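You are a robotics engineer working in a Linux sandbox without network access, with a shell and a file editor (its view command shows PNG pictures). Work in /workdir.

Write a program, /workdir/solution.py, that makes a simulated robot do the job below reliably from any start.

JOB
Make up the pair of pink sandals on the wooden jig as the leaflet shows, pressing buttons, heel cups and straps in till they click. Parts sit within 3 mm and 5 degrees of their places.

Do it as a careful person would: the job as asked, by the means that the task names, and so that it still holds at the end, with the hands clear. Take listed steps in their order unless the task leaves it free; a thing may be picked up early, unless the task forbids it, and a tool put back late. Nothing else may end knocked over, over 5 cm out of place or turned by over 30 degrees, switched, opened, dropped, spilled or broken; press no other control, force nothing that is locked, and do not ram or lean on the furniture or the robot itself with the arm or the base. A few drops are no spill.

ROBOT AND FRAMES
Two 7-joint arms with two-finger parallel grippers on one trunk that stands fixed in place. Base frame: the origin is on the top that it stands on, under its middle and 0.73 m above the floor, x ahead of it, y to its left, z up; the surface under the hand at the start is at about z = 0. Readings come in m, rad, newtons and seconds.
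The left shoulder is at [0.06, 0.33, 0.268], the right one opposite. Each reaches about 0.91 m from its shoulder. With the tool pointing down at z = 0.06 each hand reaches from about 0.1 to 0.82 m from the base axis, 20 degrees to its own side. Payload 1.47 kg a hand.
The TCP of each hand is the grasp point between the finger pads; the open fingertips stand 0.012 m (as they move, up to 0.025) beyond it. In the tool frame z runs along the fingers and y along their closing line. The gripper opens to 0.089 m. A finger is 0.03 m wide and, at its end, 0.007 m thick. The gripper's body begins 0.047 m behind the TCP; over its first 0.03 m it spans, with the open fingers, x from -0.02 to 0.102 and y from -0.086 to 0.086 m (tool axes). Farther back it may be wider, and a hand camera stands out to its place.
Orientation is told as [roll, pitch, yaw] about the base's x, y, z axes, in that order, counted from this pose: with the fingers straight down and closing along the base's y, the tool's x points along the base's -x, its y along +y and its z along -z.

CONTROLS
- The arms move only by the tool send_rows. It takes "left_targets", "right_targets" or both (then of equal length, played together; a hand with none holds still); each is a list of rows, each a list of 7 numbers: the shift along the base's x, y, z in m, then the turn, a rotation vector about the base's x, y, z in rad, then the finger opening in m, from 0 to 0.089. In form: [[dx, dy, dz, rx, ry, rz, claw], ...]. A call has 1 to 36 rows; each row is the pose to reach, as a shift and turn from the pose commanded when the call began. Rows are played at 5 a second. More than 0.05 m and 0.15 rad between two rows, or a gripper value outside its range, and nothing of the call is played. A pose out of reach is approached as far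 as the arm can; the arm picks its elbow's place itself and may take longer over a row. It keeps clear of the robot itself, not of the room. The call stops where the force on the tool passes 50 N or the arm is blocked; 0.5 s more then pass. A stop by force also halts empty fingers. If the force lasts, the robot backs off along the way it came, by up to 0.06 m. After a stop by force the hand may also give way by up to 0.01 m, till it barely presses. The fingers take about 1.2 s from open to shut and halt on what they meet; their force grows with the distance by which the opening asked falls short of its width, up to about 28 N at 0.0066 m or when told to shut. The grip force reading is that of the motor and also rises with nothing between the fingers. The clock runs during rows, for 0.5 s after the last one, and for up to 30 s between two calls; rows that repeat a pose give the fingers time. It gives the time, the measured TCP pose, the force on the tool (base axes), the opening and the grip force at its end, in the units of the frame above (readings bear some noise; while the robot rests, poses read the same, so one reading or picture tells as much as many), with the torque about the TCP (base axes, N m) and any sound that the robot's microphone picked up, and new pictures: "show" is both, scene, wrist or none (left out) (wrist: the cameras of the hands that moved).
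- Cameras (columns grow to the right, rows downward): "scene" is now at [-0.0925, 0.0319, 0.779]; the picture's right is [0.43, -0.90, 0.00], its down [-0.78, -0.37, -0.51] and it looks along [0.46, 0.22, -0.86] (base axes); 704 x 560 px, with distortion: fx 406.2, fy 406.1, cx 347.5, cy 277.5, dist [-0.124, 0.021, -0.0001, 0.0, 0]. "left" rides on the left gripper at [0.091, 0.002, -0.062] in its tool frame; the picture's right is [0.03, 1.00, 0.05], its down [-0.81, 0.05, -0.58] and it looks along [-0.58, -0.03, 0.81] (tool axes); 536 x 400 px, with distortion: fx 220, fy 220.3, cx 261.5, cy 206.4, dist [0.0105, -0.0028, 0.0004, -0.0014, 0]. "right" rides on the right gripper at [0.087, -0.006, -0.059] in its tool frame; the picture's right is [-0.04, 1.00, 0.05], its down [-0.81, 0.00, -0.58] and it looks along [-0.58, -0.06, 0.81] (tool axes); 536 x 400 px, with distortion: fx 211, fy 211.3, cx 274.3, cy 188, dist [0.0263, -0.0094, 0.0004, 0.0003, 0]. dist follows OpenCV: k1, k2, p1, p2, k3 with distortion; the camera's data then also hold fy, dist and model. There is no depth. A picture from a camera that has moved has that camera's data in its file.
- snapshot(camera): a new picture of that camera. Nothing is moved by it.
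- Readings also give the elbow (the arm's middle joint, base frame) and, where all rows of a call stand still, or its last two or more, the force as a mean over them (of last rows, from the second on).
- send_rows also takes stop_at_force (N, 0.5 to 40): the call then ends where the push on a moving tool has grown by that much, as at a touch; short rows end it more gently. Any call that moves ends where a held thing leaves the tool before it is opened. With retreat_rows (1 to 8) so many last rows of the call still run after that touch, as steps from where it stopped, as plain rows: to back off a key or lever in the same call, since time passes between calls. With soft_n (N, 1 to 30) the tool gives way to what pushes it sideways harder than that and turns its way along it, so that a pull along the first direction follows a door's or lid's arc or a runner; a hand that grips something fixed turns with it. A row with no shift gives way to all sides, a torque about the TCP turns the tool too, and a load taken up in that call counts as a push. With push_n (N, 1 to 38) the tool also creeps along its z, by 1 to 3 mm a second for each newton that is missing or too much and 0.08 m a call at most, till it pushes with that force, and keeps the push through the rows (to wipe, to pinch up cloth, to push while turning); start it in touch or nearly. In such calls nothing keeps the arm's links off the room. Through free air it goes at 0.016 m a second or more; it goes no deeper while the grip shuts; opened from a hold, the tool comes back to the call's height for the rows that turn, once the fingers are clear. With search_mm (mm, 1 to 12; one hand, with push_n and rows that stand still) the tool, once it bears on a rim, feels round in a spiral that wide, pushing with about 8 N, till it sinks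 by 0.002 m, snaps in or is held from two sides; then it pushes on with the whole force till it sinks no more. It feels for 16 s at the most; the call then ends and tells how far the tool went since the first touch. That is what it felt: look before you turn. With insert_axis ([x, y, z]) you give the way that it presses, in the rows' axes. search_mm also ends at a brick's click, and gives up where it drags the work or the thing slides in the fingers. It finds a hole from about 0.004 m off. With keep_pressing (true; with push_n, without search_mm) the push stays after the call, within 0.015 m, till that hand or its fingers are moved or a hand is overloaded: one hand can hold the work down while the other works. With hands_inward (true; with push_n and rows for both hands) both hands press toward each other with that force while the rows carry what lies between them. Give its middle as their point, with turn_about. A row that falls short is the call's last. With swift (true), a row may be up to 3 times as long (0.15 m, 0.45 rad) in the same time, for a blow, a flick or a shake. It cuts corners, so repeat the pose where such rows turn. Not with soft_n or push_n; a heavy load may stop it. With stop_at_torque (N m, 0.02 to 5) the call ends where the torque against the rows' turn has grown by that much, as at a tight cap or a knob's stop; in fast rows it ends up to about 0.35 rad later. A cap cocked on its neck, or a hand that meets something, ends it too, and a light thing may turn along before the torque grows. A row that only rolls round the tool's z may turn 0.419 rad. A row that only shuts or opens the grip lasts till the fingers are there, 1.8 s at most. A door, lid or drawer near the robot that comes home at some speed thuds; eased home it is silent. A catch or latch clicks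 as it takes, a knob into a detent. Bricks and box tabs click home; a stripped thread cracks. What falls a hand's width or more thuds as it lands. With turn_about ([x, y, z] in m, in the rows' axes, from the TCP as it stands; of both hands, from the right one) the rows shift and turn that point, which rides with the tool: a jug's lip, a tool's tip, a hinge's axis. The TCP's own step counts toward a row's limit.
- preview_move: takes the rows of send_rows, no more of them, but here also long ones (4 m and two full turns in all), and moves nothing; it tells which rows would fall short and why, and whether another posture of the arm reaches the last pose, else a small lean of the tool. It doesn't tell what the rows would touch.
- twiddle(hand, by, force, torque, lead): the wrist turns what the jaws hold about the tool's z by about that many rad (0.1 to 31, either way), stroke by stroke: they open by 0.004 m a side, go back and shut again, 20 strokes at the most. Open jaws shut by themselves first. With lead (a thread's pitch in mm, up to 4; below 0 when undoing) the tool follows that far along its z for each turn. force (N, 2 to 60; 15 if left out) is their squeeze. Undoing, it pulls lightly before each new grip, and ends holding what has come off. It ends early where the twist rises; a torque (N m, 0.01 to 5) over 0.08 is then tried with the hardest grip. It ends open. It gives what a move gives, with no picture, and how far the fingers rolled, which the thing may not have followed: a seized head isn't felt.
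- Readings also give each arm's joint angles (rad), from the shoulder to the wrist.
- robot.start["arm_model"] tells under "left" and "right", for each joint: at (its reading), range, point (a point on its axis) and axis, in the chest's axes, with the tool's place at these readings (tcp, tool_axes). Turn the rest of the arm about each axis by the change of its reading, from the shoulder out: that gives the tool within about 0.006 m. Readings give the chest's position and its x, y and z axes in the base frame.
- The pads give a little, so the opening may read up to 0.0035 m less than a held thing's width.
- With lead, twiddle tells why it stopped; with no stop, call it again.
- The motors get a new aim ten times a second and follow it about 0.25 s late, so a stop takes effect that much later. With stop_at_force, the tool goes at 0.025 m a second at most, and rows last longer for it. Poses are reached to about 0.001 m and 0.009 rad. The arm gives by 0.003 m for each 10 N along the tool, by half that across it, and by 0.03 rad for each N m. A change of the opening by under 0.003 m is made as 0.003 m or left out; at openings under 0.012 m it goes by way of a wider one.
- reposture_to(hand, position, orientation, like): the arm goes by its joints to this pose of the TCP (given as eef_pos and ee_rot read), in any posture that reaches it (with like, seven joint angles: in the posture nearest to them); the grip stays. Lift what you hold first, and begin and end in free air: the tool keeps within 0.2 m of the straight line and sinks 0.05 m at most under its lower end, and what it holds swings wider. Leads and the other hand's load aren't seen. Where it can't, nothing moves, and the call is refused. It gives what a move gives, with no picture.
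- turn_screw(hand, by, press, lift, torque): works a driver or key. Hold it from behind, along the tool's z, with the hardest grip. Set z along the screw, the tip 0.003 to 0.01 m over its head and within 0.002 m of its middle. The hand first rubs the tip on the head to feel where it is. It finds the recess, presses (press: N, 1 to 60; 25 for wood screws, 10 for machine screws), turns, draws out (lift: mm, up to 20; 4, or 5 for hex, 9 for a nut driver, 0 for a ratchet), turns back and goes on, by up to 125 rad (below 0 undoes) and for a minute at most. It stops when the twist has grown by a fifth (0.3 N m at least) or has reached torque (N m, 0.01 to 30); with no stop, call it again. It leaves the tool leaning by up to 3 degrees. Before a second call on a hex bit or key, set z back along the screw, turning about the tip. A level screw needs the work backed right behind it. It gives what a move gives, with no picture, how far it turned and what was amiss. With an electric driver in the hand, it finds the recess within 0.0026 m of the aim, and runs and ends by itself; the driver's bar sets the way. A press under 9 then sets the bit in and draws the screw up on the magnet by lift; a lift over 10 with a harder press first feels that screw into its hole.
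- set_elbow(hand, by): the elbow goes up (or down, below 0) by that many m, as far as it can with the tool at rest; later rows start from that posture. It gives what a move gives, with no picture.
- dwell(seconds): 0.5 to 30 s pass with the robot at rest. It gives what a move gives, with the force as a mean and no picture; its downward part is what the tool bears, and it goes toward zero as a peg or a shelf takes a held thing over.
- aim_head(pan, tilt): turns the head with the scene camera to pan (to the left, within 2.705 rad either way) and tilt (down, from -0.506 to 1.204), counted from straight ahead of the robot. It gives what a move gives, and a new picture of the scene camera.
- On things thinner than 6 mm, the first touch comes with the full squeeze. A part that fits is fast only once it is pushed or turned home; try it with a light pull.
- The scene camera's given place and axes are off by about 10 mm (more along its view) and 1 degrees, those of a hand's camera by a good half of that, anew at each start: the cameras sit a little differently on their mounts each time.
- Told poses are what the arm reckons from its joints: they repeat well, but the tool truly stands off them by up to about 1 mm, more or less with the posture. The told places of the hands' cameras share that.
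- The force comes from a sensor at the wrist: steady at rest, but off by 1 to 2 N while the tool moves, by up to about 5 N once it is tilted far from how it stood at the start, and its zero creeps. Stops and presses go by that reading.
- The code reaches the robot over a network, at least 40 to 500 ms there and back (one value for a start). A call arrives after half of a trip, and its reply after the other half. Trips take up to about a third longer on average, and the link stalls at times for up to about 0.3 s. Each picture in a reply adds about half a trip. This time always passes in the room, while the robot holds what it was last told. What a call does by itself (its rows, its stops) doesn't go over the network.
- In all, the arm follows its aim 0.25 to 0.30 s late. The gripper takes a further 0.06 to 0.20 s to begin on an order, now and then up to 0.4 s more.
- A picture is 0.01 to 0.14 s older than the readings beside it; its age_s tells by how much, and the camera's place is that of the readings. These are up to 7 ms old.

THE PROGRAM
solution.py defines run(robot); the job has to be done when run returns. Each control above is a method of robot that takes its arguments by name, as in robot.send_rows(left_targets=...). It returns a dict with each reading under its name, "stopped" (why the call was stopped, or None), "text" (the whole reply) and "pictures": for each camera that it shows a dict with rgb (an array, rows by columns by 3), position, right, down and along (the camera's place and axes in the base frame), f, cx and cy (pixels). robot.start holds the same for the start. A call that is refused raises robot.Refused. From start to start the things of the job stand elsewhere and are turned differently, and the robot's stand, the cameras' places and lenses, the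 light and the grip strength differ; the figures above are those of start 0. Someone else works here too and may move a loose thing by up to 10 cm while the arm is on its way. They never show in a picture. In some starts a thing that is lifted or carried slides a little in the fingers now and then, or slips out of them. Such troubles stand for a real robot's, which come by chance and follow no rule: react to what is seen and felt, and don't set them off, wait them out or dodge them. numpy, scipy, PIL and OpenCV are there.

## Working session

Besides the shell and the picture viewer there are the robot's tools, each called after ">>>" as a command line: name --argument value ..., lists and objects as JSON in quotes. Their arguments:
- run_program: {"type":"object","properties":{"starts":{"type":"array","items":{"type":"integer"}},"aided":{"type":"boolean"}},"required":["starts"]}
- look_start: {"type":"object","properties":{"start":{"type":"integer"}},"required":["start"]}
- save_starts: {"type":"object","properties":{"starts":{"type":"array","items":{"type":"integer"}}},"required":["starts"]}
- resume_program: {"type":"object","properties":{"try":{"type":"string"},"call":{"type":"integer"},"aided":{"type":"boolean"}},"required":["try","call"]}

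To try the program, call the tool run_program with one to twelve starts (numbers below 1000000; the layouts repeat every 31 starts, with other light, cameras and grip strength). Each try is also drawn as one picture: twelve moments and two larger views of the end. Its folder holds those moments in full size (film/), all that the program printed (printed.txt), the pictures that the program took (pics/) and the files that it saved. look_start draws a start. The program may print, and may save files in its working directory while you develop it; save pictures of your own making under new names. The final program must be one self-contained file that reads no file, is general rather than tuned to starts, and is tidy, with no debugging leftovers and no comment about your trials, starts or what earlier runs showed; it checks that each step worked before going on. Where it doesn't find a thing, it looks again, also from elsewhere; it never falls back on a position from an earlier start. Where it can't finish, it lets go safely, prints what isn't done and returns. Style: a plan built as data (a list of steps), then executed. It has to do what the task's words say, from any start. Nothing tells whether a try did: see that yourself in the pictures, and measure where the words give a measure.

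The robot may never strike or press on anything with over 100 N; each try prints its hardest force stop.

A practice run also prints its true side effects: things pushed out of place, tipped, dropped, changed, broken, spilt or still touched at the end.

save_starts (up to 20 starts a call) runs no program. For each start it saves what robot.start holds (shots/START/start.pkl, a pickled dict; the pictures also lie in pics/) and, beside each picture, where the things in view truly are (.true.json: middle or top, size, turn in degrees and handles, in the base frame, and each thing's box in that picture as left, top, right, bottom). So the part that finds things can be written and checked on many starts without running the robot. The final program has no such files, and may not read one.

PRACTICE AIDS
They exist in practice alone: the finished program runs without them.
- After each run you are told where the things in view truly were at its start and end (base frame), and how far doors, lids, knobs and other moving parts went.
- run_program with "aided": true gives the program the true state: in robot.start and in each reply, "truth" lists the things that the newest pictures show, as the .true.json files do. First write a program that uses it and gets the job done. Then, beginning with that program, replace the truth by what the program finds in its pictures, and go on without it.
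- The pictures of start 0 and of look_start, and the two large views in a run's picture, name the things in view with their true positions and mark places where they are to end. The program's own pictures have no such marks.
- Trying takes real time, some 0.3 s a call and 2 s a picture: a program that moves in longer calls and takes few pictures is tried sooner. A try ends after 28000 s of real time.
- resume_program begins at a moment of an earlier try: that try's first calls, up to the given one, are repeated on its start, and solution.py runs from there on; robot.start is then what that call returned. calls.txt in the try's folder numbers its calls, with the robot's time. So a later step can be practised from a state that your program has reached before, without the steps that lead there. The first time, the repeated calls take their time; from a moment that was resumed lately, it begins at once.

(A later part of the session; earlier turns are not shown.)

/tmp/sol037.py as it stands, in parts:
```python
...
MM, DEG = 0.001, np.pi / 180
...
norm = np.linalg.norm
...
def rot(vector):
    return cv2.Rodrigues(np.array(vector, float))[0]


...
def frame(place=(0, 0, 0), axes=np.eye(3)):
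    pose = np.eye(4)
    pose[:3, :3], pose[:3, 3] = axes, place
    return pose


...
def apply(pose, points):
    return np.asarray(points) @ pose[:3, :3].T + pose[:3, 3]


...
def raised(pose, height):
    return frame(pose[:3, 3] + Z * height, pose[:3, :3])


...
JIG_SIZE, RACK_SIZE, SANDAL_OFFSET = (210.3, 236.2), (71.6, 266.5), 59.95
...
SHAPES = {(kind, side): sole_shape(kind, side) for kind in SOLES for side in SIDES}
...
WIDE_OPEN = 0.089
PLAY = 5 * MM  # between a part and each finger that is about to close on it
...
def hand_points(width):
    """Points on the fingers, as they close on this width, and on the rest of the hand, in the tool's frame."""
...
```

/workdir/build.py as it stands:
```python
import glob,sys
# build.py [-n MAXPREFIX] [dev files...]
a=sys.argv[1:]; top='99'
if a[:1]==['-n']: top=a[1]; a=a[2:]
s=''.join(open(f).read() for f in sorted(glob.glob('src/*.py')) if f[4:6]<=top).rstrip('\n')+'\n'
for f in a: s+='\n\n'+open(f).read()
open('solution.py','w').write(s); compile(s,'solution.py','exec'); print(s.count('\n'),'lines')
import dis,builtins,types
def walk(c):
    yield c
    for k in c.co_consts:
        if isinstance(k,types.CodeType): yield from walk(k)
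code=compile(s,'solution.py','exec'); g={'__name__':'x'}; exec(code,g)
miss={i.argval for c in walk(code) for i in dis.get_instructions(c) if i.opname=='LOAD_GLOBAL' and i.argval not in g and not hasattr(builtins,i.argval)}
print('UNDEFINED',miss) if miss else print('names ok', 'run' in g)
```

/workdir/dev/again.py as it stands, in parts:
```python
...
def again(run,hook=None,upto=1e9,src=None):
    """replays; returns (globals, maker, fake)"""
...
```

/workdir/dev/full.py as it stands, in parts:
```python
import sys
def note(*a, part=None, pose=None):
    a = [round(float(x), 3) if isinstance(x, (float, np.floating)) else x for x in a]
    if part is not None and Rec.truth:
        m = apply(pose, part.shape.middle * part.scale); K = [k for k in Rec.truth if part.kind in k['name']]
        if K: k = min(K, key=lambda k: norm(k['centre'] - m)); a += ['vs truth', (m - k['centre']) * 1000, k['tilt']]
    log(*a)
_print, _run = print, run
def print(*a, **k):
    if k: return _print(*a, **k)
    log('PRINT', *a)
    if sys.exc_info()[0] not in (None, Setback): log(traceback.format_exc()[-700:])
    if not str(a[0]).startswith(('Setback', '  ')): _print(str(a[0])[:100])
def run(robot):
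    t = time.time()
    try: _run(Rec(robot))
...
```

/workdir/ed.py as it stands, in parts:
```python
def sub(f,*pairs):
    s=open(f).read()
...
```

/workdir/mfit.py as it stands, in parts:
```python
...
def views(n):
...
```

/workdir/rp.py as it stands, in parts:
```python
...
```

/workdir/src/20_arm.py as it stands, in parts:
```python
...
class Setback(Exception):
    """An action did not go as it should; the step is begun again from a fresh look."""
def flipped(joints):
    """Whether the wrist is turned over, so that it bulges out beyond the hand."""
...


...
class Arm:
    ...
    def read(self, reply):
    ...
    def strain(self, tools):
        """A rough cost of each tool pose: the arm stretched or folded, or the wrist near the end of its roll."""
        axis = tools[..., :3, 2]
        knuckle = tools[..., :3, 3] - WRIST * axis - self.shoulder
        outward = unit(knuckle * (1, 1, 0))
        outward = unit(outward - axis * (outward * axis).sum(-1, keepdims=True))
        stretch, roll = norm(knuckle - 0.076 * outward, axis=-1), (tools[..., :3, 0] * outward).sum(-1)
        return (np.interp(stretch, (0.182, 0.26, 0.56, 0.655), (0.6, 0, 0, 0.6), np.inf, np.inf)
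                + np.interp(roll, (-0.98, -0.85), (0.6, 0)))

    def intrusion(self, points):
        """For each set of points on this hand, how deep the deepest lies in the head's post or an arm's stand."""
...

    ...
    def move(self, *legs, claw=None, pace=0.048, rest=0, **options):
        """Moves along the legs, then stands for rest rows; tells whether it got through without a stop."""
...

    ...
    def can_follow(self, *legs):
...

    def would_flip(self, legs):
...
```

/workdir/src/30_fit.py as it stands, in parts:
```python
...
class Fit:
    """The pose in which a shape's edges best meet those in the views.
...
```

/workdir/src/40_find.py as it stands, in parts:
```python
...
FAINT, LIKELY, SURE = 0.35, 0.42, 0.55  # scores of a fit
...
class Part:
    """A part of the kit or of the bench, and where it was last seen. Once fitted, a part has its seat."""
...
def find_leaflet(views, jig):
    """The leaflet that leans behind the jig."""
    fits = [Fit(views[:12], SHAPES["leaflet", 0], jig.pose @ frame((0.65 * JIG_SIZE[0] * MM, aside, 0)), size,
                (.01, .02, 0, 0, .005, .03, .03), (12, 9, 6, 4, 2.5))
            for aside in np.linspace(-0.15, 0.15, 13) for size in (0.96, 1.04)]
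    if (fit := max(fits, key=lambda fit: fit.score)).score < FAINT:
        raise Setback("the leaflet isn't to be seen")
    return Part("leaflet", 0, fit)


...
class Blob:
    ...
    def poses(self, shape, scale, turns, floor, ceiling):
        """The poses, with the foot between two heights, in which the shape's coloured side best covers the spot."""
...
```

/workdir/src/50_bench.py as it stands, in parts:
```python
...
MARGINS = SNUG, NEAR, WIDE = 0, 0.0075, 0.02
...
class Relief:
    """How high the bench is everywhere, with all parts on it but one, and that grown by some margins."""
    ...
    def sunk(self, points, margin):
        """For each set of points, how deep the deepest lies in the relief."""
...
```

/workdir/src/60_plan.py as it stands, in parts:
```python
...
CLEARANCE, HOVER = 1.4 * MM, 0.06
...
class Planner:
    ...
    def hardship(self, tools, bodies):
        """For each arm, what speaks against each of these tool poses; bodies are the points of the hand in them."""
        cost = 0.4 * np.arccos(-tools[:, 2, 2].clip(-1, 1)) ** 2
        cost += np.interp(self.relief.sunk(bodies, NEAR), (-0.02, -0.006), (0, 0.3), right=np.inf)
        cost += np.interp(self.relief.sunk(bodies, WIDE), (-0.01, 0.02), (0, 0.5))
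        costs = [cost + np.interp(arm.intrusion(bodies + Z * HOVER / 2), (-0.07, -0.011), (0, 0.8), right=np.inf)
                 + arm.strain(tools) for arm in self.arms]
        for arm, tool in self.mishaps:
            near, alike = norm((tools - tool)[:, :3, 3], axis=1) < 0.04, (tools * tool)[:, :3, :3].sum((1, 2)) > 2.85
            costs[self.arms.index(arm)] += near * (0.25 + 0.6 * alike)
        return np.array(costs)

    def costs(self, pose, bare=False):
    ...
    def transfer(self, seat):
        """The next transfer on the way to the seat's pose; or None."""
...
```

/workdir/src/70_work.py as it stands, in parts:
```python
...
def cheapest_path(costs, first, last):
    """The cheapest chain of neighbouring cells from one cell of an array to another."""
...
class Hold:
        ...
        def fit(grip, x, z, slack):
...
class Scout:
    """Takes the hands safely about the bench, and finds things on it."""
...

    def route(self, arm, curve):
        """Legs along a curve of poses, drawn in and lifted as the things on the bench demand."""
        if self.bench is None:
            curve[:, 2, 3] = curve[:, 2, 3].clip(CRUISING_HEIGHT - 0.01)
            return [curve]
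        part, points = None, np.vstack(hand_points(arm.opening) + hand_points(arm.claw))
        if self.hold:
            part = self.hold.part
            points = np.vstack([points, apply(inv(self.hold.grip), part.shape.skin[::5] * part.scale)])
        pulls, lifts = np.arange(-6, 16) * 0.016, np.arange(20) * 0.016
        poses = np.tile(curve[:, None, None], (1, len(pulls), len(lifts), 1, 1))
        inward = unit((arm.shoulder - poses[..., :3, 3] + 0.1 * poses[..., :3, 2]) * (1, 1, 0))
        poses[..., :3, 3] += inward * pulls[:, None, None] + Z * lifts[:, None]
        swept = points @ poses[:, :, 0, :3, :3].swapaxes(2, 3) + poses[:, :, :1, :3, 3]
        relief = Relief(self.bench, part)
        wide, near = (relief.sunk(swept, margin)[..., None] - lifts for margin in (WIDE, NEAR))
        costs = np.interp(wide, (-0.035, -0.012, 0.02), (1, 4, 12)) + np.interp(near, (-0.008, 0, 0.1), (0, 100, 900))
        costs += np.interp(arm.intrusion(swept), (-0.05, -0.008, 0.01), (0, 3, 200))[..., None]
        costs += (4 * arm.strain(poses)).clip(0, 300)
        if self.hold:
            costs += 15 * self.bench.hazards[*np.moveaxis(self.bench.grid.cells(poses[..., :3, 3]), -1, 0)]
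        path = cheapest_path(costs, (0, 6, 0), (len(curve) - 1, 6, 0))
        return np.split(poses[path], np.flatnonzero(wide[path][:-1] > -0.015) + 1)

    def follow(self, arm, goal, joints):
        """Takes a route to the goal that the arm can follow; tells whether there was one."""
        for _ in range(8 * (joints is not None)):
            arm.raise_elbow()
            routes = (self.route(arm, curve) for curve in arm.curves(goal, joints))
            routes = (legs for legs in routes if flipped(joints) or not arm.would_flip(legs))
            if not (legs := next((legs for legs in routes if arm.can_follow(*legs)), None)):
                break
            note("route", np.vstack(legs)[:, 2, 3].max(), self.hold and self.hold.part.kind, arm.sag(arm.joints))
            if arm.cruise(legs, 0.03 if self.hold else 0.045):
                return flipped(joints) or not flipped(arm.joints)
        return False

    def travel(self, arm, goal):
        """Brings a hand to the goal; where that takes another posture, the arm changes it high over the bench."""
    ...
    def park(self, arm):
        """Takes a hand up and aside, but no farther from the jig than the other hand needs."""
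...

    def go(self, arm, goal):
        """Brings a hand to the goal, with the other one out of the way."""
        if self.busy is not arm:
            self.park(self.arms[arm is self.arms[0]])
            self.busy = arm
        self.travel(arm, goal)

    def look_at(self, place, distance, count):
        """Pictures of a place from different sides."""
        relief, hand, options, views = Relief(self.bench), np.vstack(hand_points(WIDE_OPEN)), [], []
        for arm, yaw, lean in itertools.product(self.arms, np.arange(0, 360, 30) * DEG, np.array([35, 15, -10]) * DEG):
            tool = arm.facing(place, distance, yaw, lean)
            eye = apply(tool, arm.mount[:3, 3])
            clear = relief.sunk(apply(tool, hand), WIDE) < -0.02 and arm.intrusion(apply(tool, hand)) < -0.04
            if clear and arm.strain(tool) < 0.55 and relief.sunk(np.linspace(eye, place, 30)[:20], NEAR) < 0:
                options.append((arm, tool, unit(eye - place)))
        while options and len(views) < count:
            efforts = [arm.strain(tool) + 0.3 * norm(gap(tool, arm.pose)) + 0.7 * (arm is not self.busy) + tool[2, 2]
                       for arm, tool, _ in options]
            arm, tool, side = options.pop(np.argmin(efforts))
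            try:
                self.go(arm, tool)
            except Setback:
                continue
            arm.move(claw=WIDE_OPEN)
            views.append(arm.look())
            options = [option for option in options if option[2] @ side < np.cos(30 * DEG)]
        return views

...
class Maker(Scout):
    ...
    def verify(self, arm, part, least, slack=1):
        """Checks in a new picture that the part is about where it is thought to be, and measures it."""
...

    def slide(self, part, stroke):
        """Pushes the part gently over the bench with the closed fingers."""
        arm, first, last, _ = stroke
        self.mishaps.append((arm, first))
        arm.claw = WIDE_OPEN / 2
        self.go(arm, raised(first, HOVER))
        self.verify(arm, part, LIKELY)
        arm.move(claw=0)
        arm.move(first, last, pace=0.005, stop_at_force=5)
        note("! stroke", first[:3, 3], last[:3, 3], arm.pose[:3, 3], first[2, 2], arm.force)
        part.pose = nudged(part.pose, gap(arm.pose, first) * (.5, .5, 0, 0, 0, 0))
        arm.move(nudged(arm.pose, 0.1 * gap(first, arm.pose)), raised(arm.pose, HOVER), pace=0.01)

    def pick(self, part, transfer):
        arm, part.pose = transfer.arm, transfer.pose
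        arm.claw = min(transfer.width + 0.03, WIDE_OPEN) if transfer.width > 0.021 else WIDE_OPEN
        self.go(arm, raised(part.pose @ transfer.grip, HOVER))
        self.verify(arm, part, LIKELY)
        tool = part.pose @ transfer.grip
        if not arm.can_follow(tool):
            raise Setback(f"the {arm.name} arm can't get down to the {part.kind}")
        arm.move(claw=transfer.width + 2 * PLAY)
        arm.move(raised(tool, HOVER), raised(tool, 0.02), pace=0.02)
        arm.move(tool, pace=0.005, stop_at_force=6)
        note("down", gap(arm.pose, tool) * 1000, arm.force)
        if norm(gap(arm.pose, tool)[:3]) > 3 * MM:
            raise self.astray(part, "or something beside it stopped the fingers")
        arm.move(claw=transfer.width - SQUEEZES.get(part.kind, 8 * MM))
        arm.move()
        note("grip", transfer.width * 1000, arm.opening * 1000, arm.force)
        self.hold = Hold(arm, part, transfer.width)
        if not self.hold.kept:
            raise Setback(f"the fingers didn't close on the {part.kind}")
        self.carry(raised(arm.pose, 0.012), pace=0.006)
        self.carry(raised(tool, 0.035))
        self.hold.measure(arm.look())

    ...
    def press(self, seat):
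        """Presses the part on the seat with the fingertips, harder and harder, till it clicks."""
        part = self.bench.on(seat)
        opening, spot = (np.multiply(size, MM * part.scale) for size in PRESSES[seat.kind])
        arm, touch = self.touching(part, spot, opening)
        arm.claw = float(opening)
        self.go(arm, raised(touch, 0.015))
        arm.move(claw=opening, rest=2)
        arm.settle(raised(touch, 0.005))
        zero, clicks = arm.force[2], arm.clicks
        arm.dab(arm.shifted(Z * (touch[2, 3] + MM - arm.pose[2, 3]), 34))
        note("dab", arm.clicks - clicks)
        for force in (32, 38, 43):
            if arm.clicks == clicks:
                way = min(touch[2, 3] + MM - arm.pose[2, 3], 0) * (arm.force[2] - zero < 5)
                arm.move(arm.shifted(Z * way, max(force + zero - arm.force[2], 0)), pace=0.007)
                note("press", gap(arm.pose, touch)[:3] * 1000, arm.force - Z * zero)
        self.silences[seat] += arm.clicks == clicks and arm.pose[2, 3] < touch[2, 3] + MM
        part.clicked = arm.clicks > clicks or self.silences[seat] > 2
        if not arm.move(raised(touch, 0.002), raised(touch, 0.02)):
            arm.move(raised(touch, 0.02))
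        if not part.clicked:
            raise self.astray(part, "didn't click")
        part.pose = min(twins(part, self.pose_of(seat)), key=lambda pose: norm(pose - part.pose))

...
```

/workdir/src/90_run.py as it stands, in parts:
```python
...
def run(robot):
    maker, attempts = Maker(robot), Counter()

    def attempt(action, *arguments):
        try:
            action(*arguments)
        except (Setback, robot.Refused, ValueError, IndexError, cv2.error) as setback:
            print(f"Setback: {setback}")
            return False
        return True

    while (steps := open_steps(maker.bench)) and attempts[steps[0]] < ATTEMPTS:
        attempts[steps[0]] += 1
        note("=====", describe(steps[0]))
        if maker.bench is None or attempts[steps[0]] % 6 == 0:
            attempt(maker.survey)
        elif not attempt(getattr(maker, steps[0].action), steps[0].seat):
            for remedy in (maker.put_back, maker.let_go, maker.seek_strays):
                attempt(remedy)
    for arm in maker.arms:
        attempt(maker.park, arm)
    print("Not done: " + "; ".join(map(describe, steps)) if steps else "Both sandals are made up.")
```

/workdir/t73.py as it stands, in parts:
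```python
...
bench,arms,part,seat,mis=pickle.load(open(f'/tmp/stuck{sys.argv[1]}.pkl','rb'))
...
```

```bash
cd /workdir && export OMP_NUM_THREADS=1; cp -r src src_052; python - <<'E'
from ed import sub
sub('src/20_arm.py',
"np.interp(stretch, (0.182, 0.26, 0.56, 0.655), (0.6, 0, 0, 0.6), np.inf, np.inf)",
"np.interp(stretch, (0.155, 0.182, 0.26, 0.56, 0.655), (3, 0.6, 0, 0, 0.6), np.inf, np.inf)")
sub('src/60_plan.py',
'''        costs = [cost + np.interp(arm.intrusion(bodies + Z * HOVER / 2), (-0.07, -0.011), (0, 0.8), right=np.inf)
                 + arm.strain(tools) for arm in self.arms]
        for arm, tool in self.mishaps:
            near, alike = norm((tools - tool)[:, :3, 3], axis=1) < 0.04, (tools * tool)[:, :3, :3].sum((1, 2)) > 2.85
            costs[self.arms.index(arm)] += near * (0.25 + 0.6 * alike)
        return np.array(costs)
''','''        return np.array([np.interp(arm.intrusion(bodies + Z * HOVER / 2), (-0.07, -0.011), (0, 0.8), right=np.inf)
                         + cost + arm.strain(tools) + self.distrust(arm, tools) for arm in self.arms])

    def distrust(self, arm, tools):
        """A cost for those tool poses that are close to ones in which the arm has failed."""
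        failed = np.reshape([tool for hand, tool in self.mishaps if hand is arm], (-1, 1, 4, 4))
        near = norm((tools - failed)[..., :3, 3], axis=2) < 0.04
        alike = near & ((tools * failed)[..., :3, :3].sum((2, 3)) > 2.85)
        return 0.25 * near.sum(0) + 0.6 * alike.sum(0) ** 2
''')
sub('src/70_work.py',
'''        """Legs along a curve of poses, drawn in and lifted as the things on the bench demand."""''',
'''        """Legs along a curve of poses, drawn in and lifted as the things on the bench demand; or None."""''',
"np.vstack(hand_points(arm.opening) + hand_points(arm.claw))","np.vstack(hand_points(max(arm.opening - 2 * PLAY, 0)))",
'''        wide, near = (relief.sunk(swept, margin)[..., None] - lifts for margin in (WIDE, NEAR))
        costs = np.interp(wide, (-0.035, -0.012, 0.02), (1, 4, 12)) + np.interp(near, (-0.008, 0, 0.1), (0, 100, 900))
''','''        snug, near, wide = (relief.sunk(swept, margin)[..., None] - lifts for margin in MARGINS)
        first, last = (0, 6, 0), (len(curve) - 1, 6, 0)
        struck = snug > np.clip(max(snug[first], snug[last]), 0, 0.03) + 2 * MM
        costs = np.interp(wide, (-0.035, -0.012, 0.02), (1, 4, 12)) + np.interp(near, (-0.008, 0, 0.1), (0, 100, 900))
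''',
"        costs += (4 * arm.strain(poses)).clip(0, 300)\n","        costs += (4 * arm.strain(poses)).clip(0, 300) + 5000 * struck\n",
'''        path = cheapest_path(costs, (0, 6, 0), (len(curve) - 1, 6, 0))
        return np.split(poses[path], np.flatnonzero(wide[path][:-1] > -0.015) + 1)
''','''        path = cheapest_path(costs, first, last)
        if struck[path][np.argmin(struck[path]):].any():
            return None
        return np.split(poses[path], np.flatnonzero(wide[path][:-1] > -0.015) + 1)
''',
"for legs in routes if flipped(joints) or not arm.would_flip(legs))","for legs in routes if legs and (flipped(joints) or not arm.would_flip(legs)))",
'''    def go(self, arm, goal):
        """Brings a hand to the goal, with the other one out of the way."""
        if self.busy is not arm:
            self.park(self.arms[arm is self.arms[0]])
            self.busy = arm
        self.travel(arm, goal)
''','''    def go(self, arm, goal, claw=None):
        """Brings a hand to the goal, with the other out of the way; fingers close before the way and open after it."""
        if self.busy is not arm:
            self.park(self.arms[arm is self.arms[0]])
            self.busy = arm
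        if claw is not None and claw < arm.claw:
            arm.move(claw=claw)
        self.travel(arm, goal)
        if claw is not None and claw > arm.claw:
            arm.move(claw=claw)
''',
'''                self.go(arm, tool)
            except Setback:
                continue
            arm.move(claw=WIDE_OPEN)
''','''                self.go(arm, tool)
            except Setback:
                continue
            arm.move(claw=WIDE_OPEN)
''',
'''    def slide(self, part, stroke):
''','''    def hover(self, arm, tool, width, part):
        """Checks the part from over a pose, with the fingers as far out of the picture as there is room for."""
        relief, goal = Relief(self.bench), raised(tool, HOVER)
        for claw in np.linspace(width + 0.03 if width > 0.021 else WIDE_OPEN, width + 2 * PLAY, 5).clip(0, WIDE_OPEN):
            hand = apply(goal, np.vstack(hand_points(claw)))
            if relief.sunk(hand, NEAR) < 0 and arm.intrusion(hand) < -0.025:
                break
        self.go(arm, goal, claw)
        self.verify(arm, part, LIKELY)

    def slide(self, part, stroke):
''',
'''        arm.claw = WIDE_OPEN / 2
        self.go(arm, raised(first, HOVER))
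        self.verify(arm, part, LIKELY)
''','''        self.hover(arm, first, 0, part)
''',
'''        arm.claw = min(transfer.width + 0.03, WIDE_OPEN) if transfer.width > 0.021 else WIDE_OPEN
        self.go(arm, raised(part.pose @ transfer.grip, HOVER))
        self.verify(arm, part, LIKELY)
        tool = part.pose @ transfer.grip
        if not arm.can_follow(tool):
            raise Setback(f"the {arm.name} arm can't get down to the {part.kind}")
        arm.move(claw=transfer.width + 2 * PLAY)
''','''        self.hover(arm, part.pose @ transfer.grip, transfer.width, part)
        arm.move(claw=transfer.width + 2 * PLAY)
        if not arm.can_follow(tool := part.pose @ transfer.grip):
            raise Setback(f"the {arm.name} arm can't get down to the {part.kind}")
''',
'''        arm.claw = float(opening)
        self.go(arm, raised(touch, 0.015))
        arm.move(claw=opening, rest=2)
''','''        self.go(arm, raised(touch, 0.015), opening)
        arm.move(rest=2)
''')
sub('src/40_find.py',
'''    fits = [Fit(views[:12], SHAPES["leaflet", 0], jig.pose @ frame((0.65 * JIG_SIZE[0] * MM, aside, 0)), size,
                (.01, .02, 0, 0, .005, .03, .03), (12, 9, 6, 4, 2.5))
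            for aside in np.linspace(-0.15, 0.15, 13) for size in (0.96, 1.04)]
    if (fit := max(fits, key=lambda fit: fit.score)).score < FAINT:
        raise Setback("the leaflet isn't to be seen")
    return Part("leaflet", 0, fit)
''','''    for yaw in (0, 0.15, -0.15):
        guesses = [jig.pose @ frame((0.137, aside, 0), rot(Z * yaw)) for aside in np.linspace(-0.15, 0.15, 13)]
        fits = [Fit(views[:12], SHAPES["leaflet", 0], guess, size, (.01, .02, 0, 0, .005, .03, .03), (12, 9, 6, 4, 2.5))
                for guess in guesses for size in (0.96, 1.04)]
        if (fit := max(fits, key=lambda fit: fit.score)).score > FAINT:
            return Part("leaflet", 0, fit)
    raise Setback("the leaflet isn't to be seen")
''')
E
python t73.py 512; python t73.py 579; cat t70.py
```

```text
5.45 False left p [0.16 0.37 0.03] x [ 0.84  0.23 -0.5 ] z [-0.48 -0.12 -0.87] q [-0.29 -0.33 -0.    3.05 -0.03  0.94  0.  ] intr [-38, -38, -40] strain 2.06
5.72 False left p [0.16 0.38 0.02] x [ 0.   -0.51  0.86] z [ 0.   -0.86 -0.51] q [-1.62  0.24  0.42  2.78  0.28  1.14 -2.98] intr [-13, -13, -9] strain 0.11
6.55 False left p [0.16 0.37 0.03] x [ 0.84  0.23 -0.5 ] z [-0.48 -0.12 -0.87] q [-0.29 -0.33 -0.    3.05 -0.03  0.94  0.  ] intr [-38, -38, -40] strain 2.06
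6.82 False left p [0.16 0.38 0.02] x [ 0.   -0.51  0.86] z [ 0.   -0.86 -0.51] q [-1.62  0.24  0.42  2.78  0.28  1.14 -2.98] intr [-13, -13, -9] strain 0.11
stroke 0.8606949357583079 [0.18 0.41 0.03]
left p [0.18 0.33 0.03] x [ 0.34 -0.94  0.  ] z [-0.72 -0.26 -0.64] q [-0.22  0.12  0.01  2.75  0.11  1.14 -1.53] intr [-39, -39, -32] strain 0.05
5.31 False left p [0.72 0.61 0.02] x [ 0.43  0.9  -0.  ] z [-0. -0. -1.] q [-0.4   1.18 -0.    0.79 -0.    1.18  0.72] intr [-590, -590, -585] strain 0.49
6.16 False left p [0.72 0.61 0.02] x [ 0.43  0.9  -0.  ] z [-0. -0. -1.] q [-0.4   1.18 -0.    0.79 -0.    1.18  0.72] intr [-590, -590, -585] strain 0.49
7.27 False left p [0.72 0.63 0.03] x [-0.53  0.81 -0.26] z [ 0.14 -0.22 -0.97] q [-0.51  1.22  0.01  0.73  0.27  1.19  1.54] intr [-576, -576, -566] strain 0.5
8.09 False left p [0.72 0.63 0.03] x [-0.53  0.81 -0.26] z [ 0.14 -0.22 -0.97] q [-0.51  1.22  0.01  0.73  0.27  1.19  1.54] intr [-576, -576, -566] strain 0.5
stroke -0.4260250448920151 [0.66 0.64 0.03]
left p [0.77 0.64 0.03] x [0. 1. 0.] z [ 0.57 -0.   -0.82] q [-0.46  1.02  0.04  1.27  0.66  0.36  0.56] intr [-519, -519, -519] strain 0.14
exec(open('dev/again.py').read())
_p=print
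def print(*a):
    if not str(a[0]).startswith('Setback'): _p(*a)
RUN=sys.argv[1]
def hook(F):
    Arm.__getstate__=lambda s:{k:v for k,v in s.__dict__.items() if k!='robot'}
    global find_leaflet
    fl=find_leaflet
    def f2(views,jig):
        global L
        L=fl(views,jig);print(F.n,L.score,L.scale,(inv(jig.pose)@L.pose)[:3,3]*1000,rotvec(inv(jig.pose)@L.pose)*1000);return L
    find_leaflet=f2
    c=Arm.cruise
    def c2(self,legs,pace):
        if F.n+1 in map(int,sys.argv[2:]):
            import gc;M=[o for o in gc.get_objects() if isinstance(o,Maker)][0]
            pickle.dump((M.bench,M.arms,M.hold,self,legs,L,self.aims(legs,pace)),open(f'/tmp/cr{F.n+1}.pkl','wb'))
        return c(self,legs,pace)
    Arm.cruise=c2
again(RUN,hook,int(sys.argv[-1]))
```

```bash
cd /workdir && export OMP_NUM_THREADS=1; cat > t77.py <<'E'
# new route on the recorded states of a run: reports where it finds none
exec(open('dev/again.py').read())
import re,textwrap
_p=print
def print(*a):
    if not str(a[0]).startswith(('Setback','Both','Not done')): _p(*a)
RUN=sys.argv[1];C=[0,0]
def hook(F):
    s=open('src/70_work.py').read();s=textwrap.dedent(s[s.index('    def route('):s.index('    def follow(')]).replace('def route','def route2').replace('    if struck[path]','    global INFO;INFO=snug[path]\n    if struck[path]');exec(s,globals())
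    r=Scout.route
    def r2(self,arm,curve):
        new=route2(self,arm,curve.copy());C[0]+=1
        if self.bench and (new is None or INFO.max()>0): print(RUN,F.n,'NONE' if new is None else '',self.hold and self.hold.part.kind,round(arm.opening*1000),(INFO[[0,-1]]*1000).round(),round(INFO.max()*1000),INFO.argmax(),len(INFO))
        return r(self,arm,curve)
    Scout.route=r2
again(RUN,hook,int(sys.argv[2]) if len(sys.argv)>2 else 1e9);print(RUN,C)
E
(timeout 560 python t77.py 052_start139 590 > /tmp/a.txt 2>&1 &  timeout 560 python t77.py 052_start155 > /tmp/b.txt 2>&1; wait); cat /tmp/a.txt /tmp/b.txt | tail -40
```

```text
052_start139 581 NONE None 78 [ 52. 882.] 882 20 21
052_start139 583 NONE None 78 [ 24. 882.] 882 18 19
052_start139 585 NONE None 78 [-157.  882.] 882 16 17
052_start139 587 NONE None 78 [ 44. 905.] 905 27 28
052_start139 [82, 0]
052_start155 [160, 0]
```

```bash
cd /workdir && export OMP_NUM_THREADS=1; python build.py dev/rec.py dev/full.py
```

```text
2078 lines
names ok True
```

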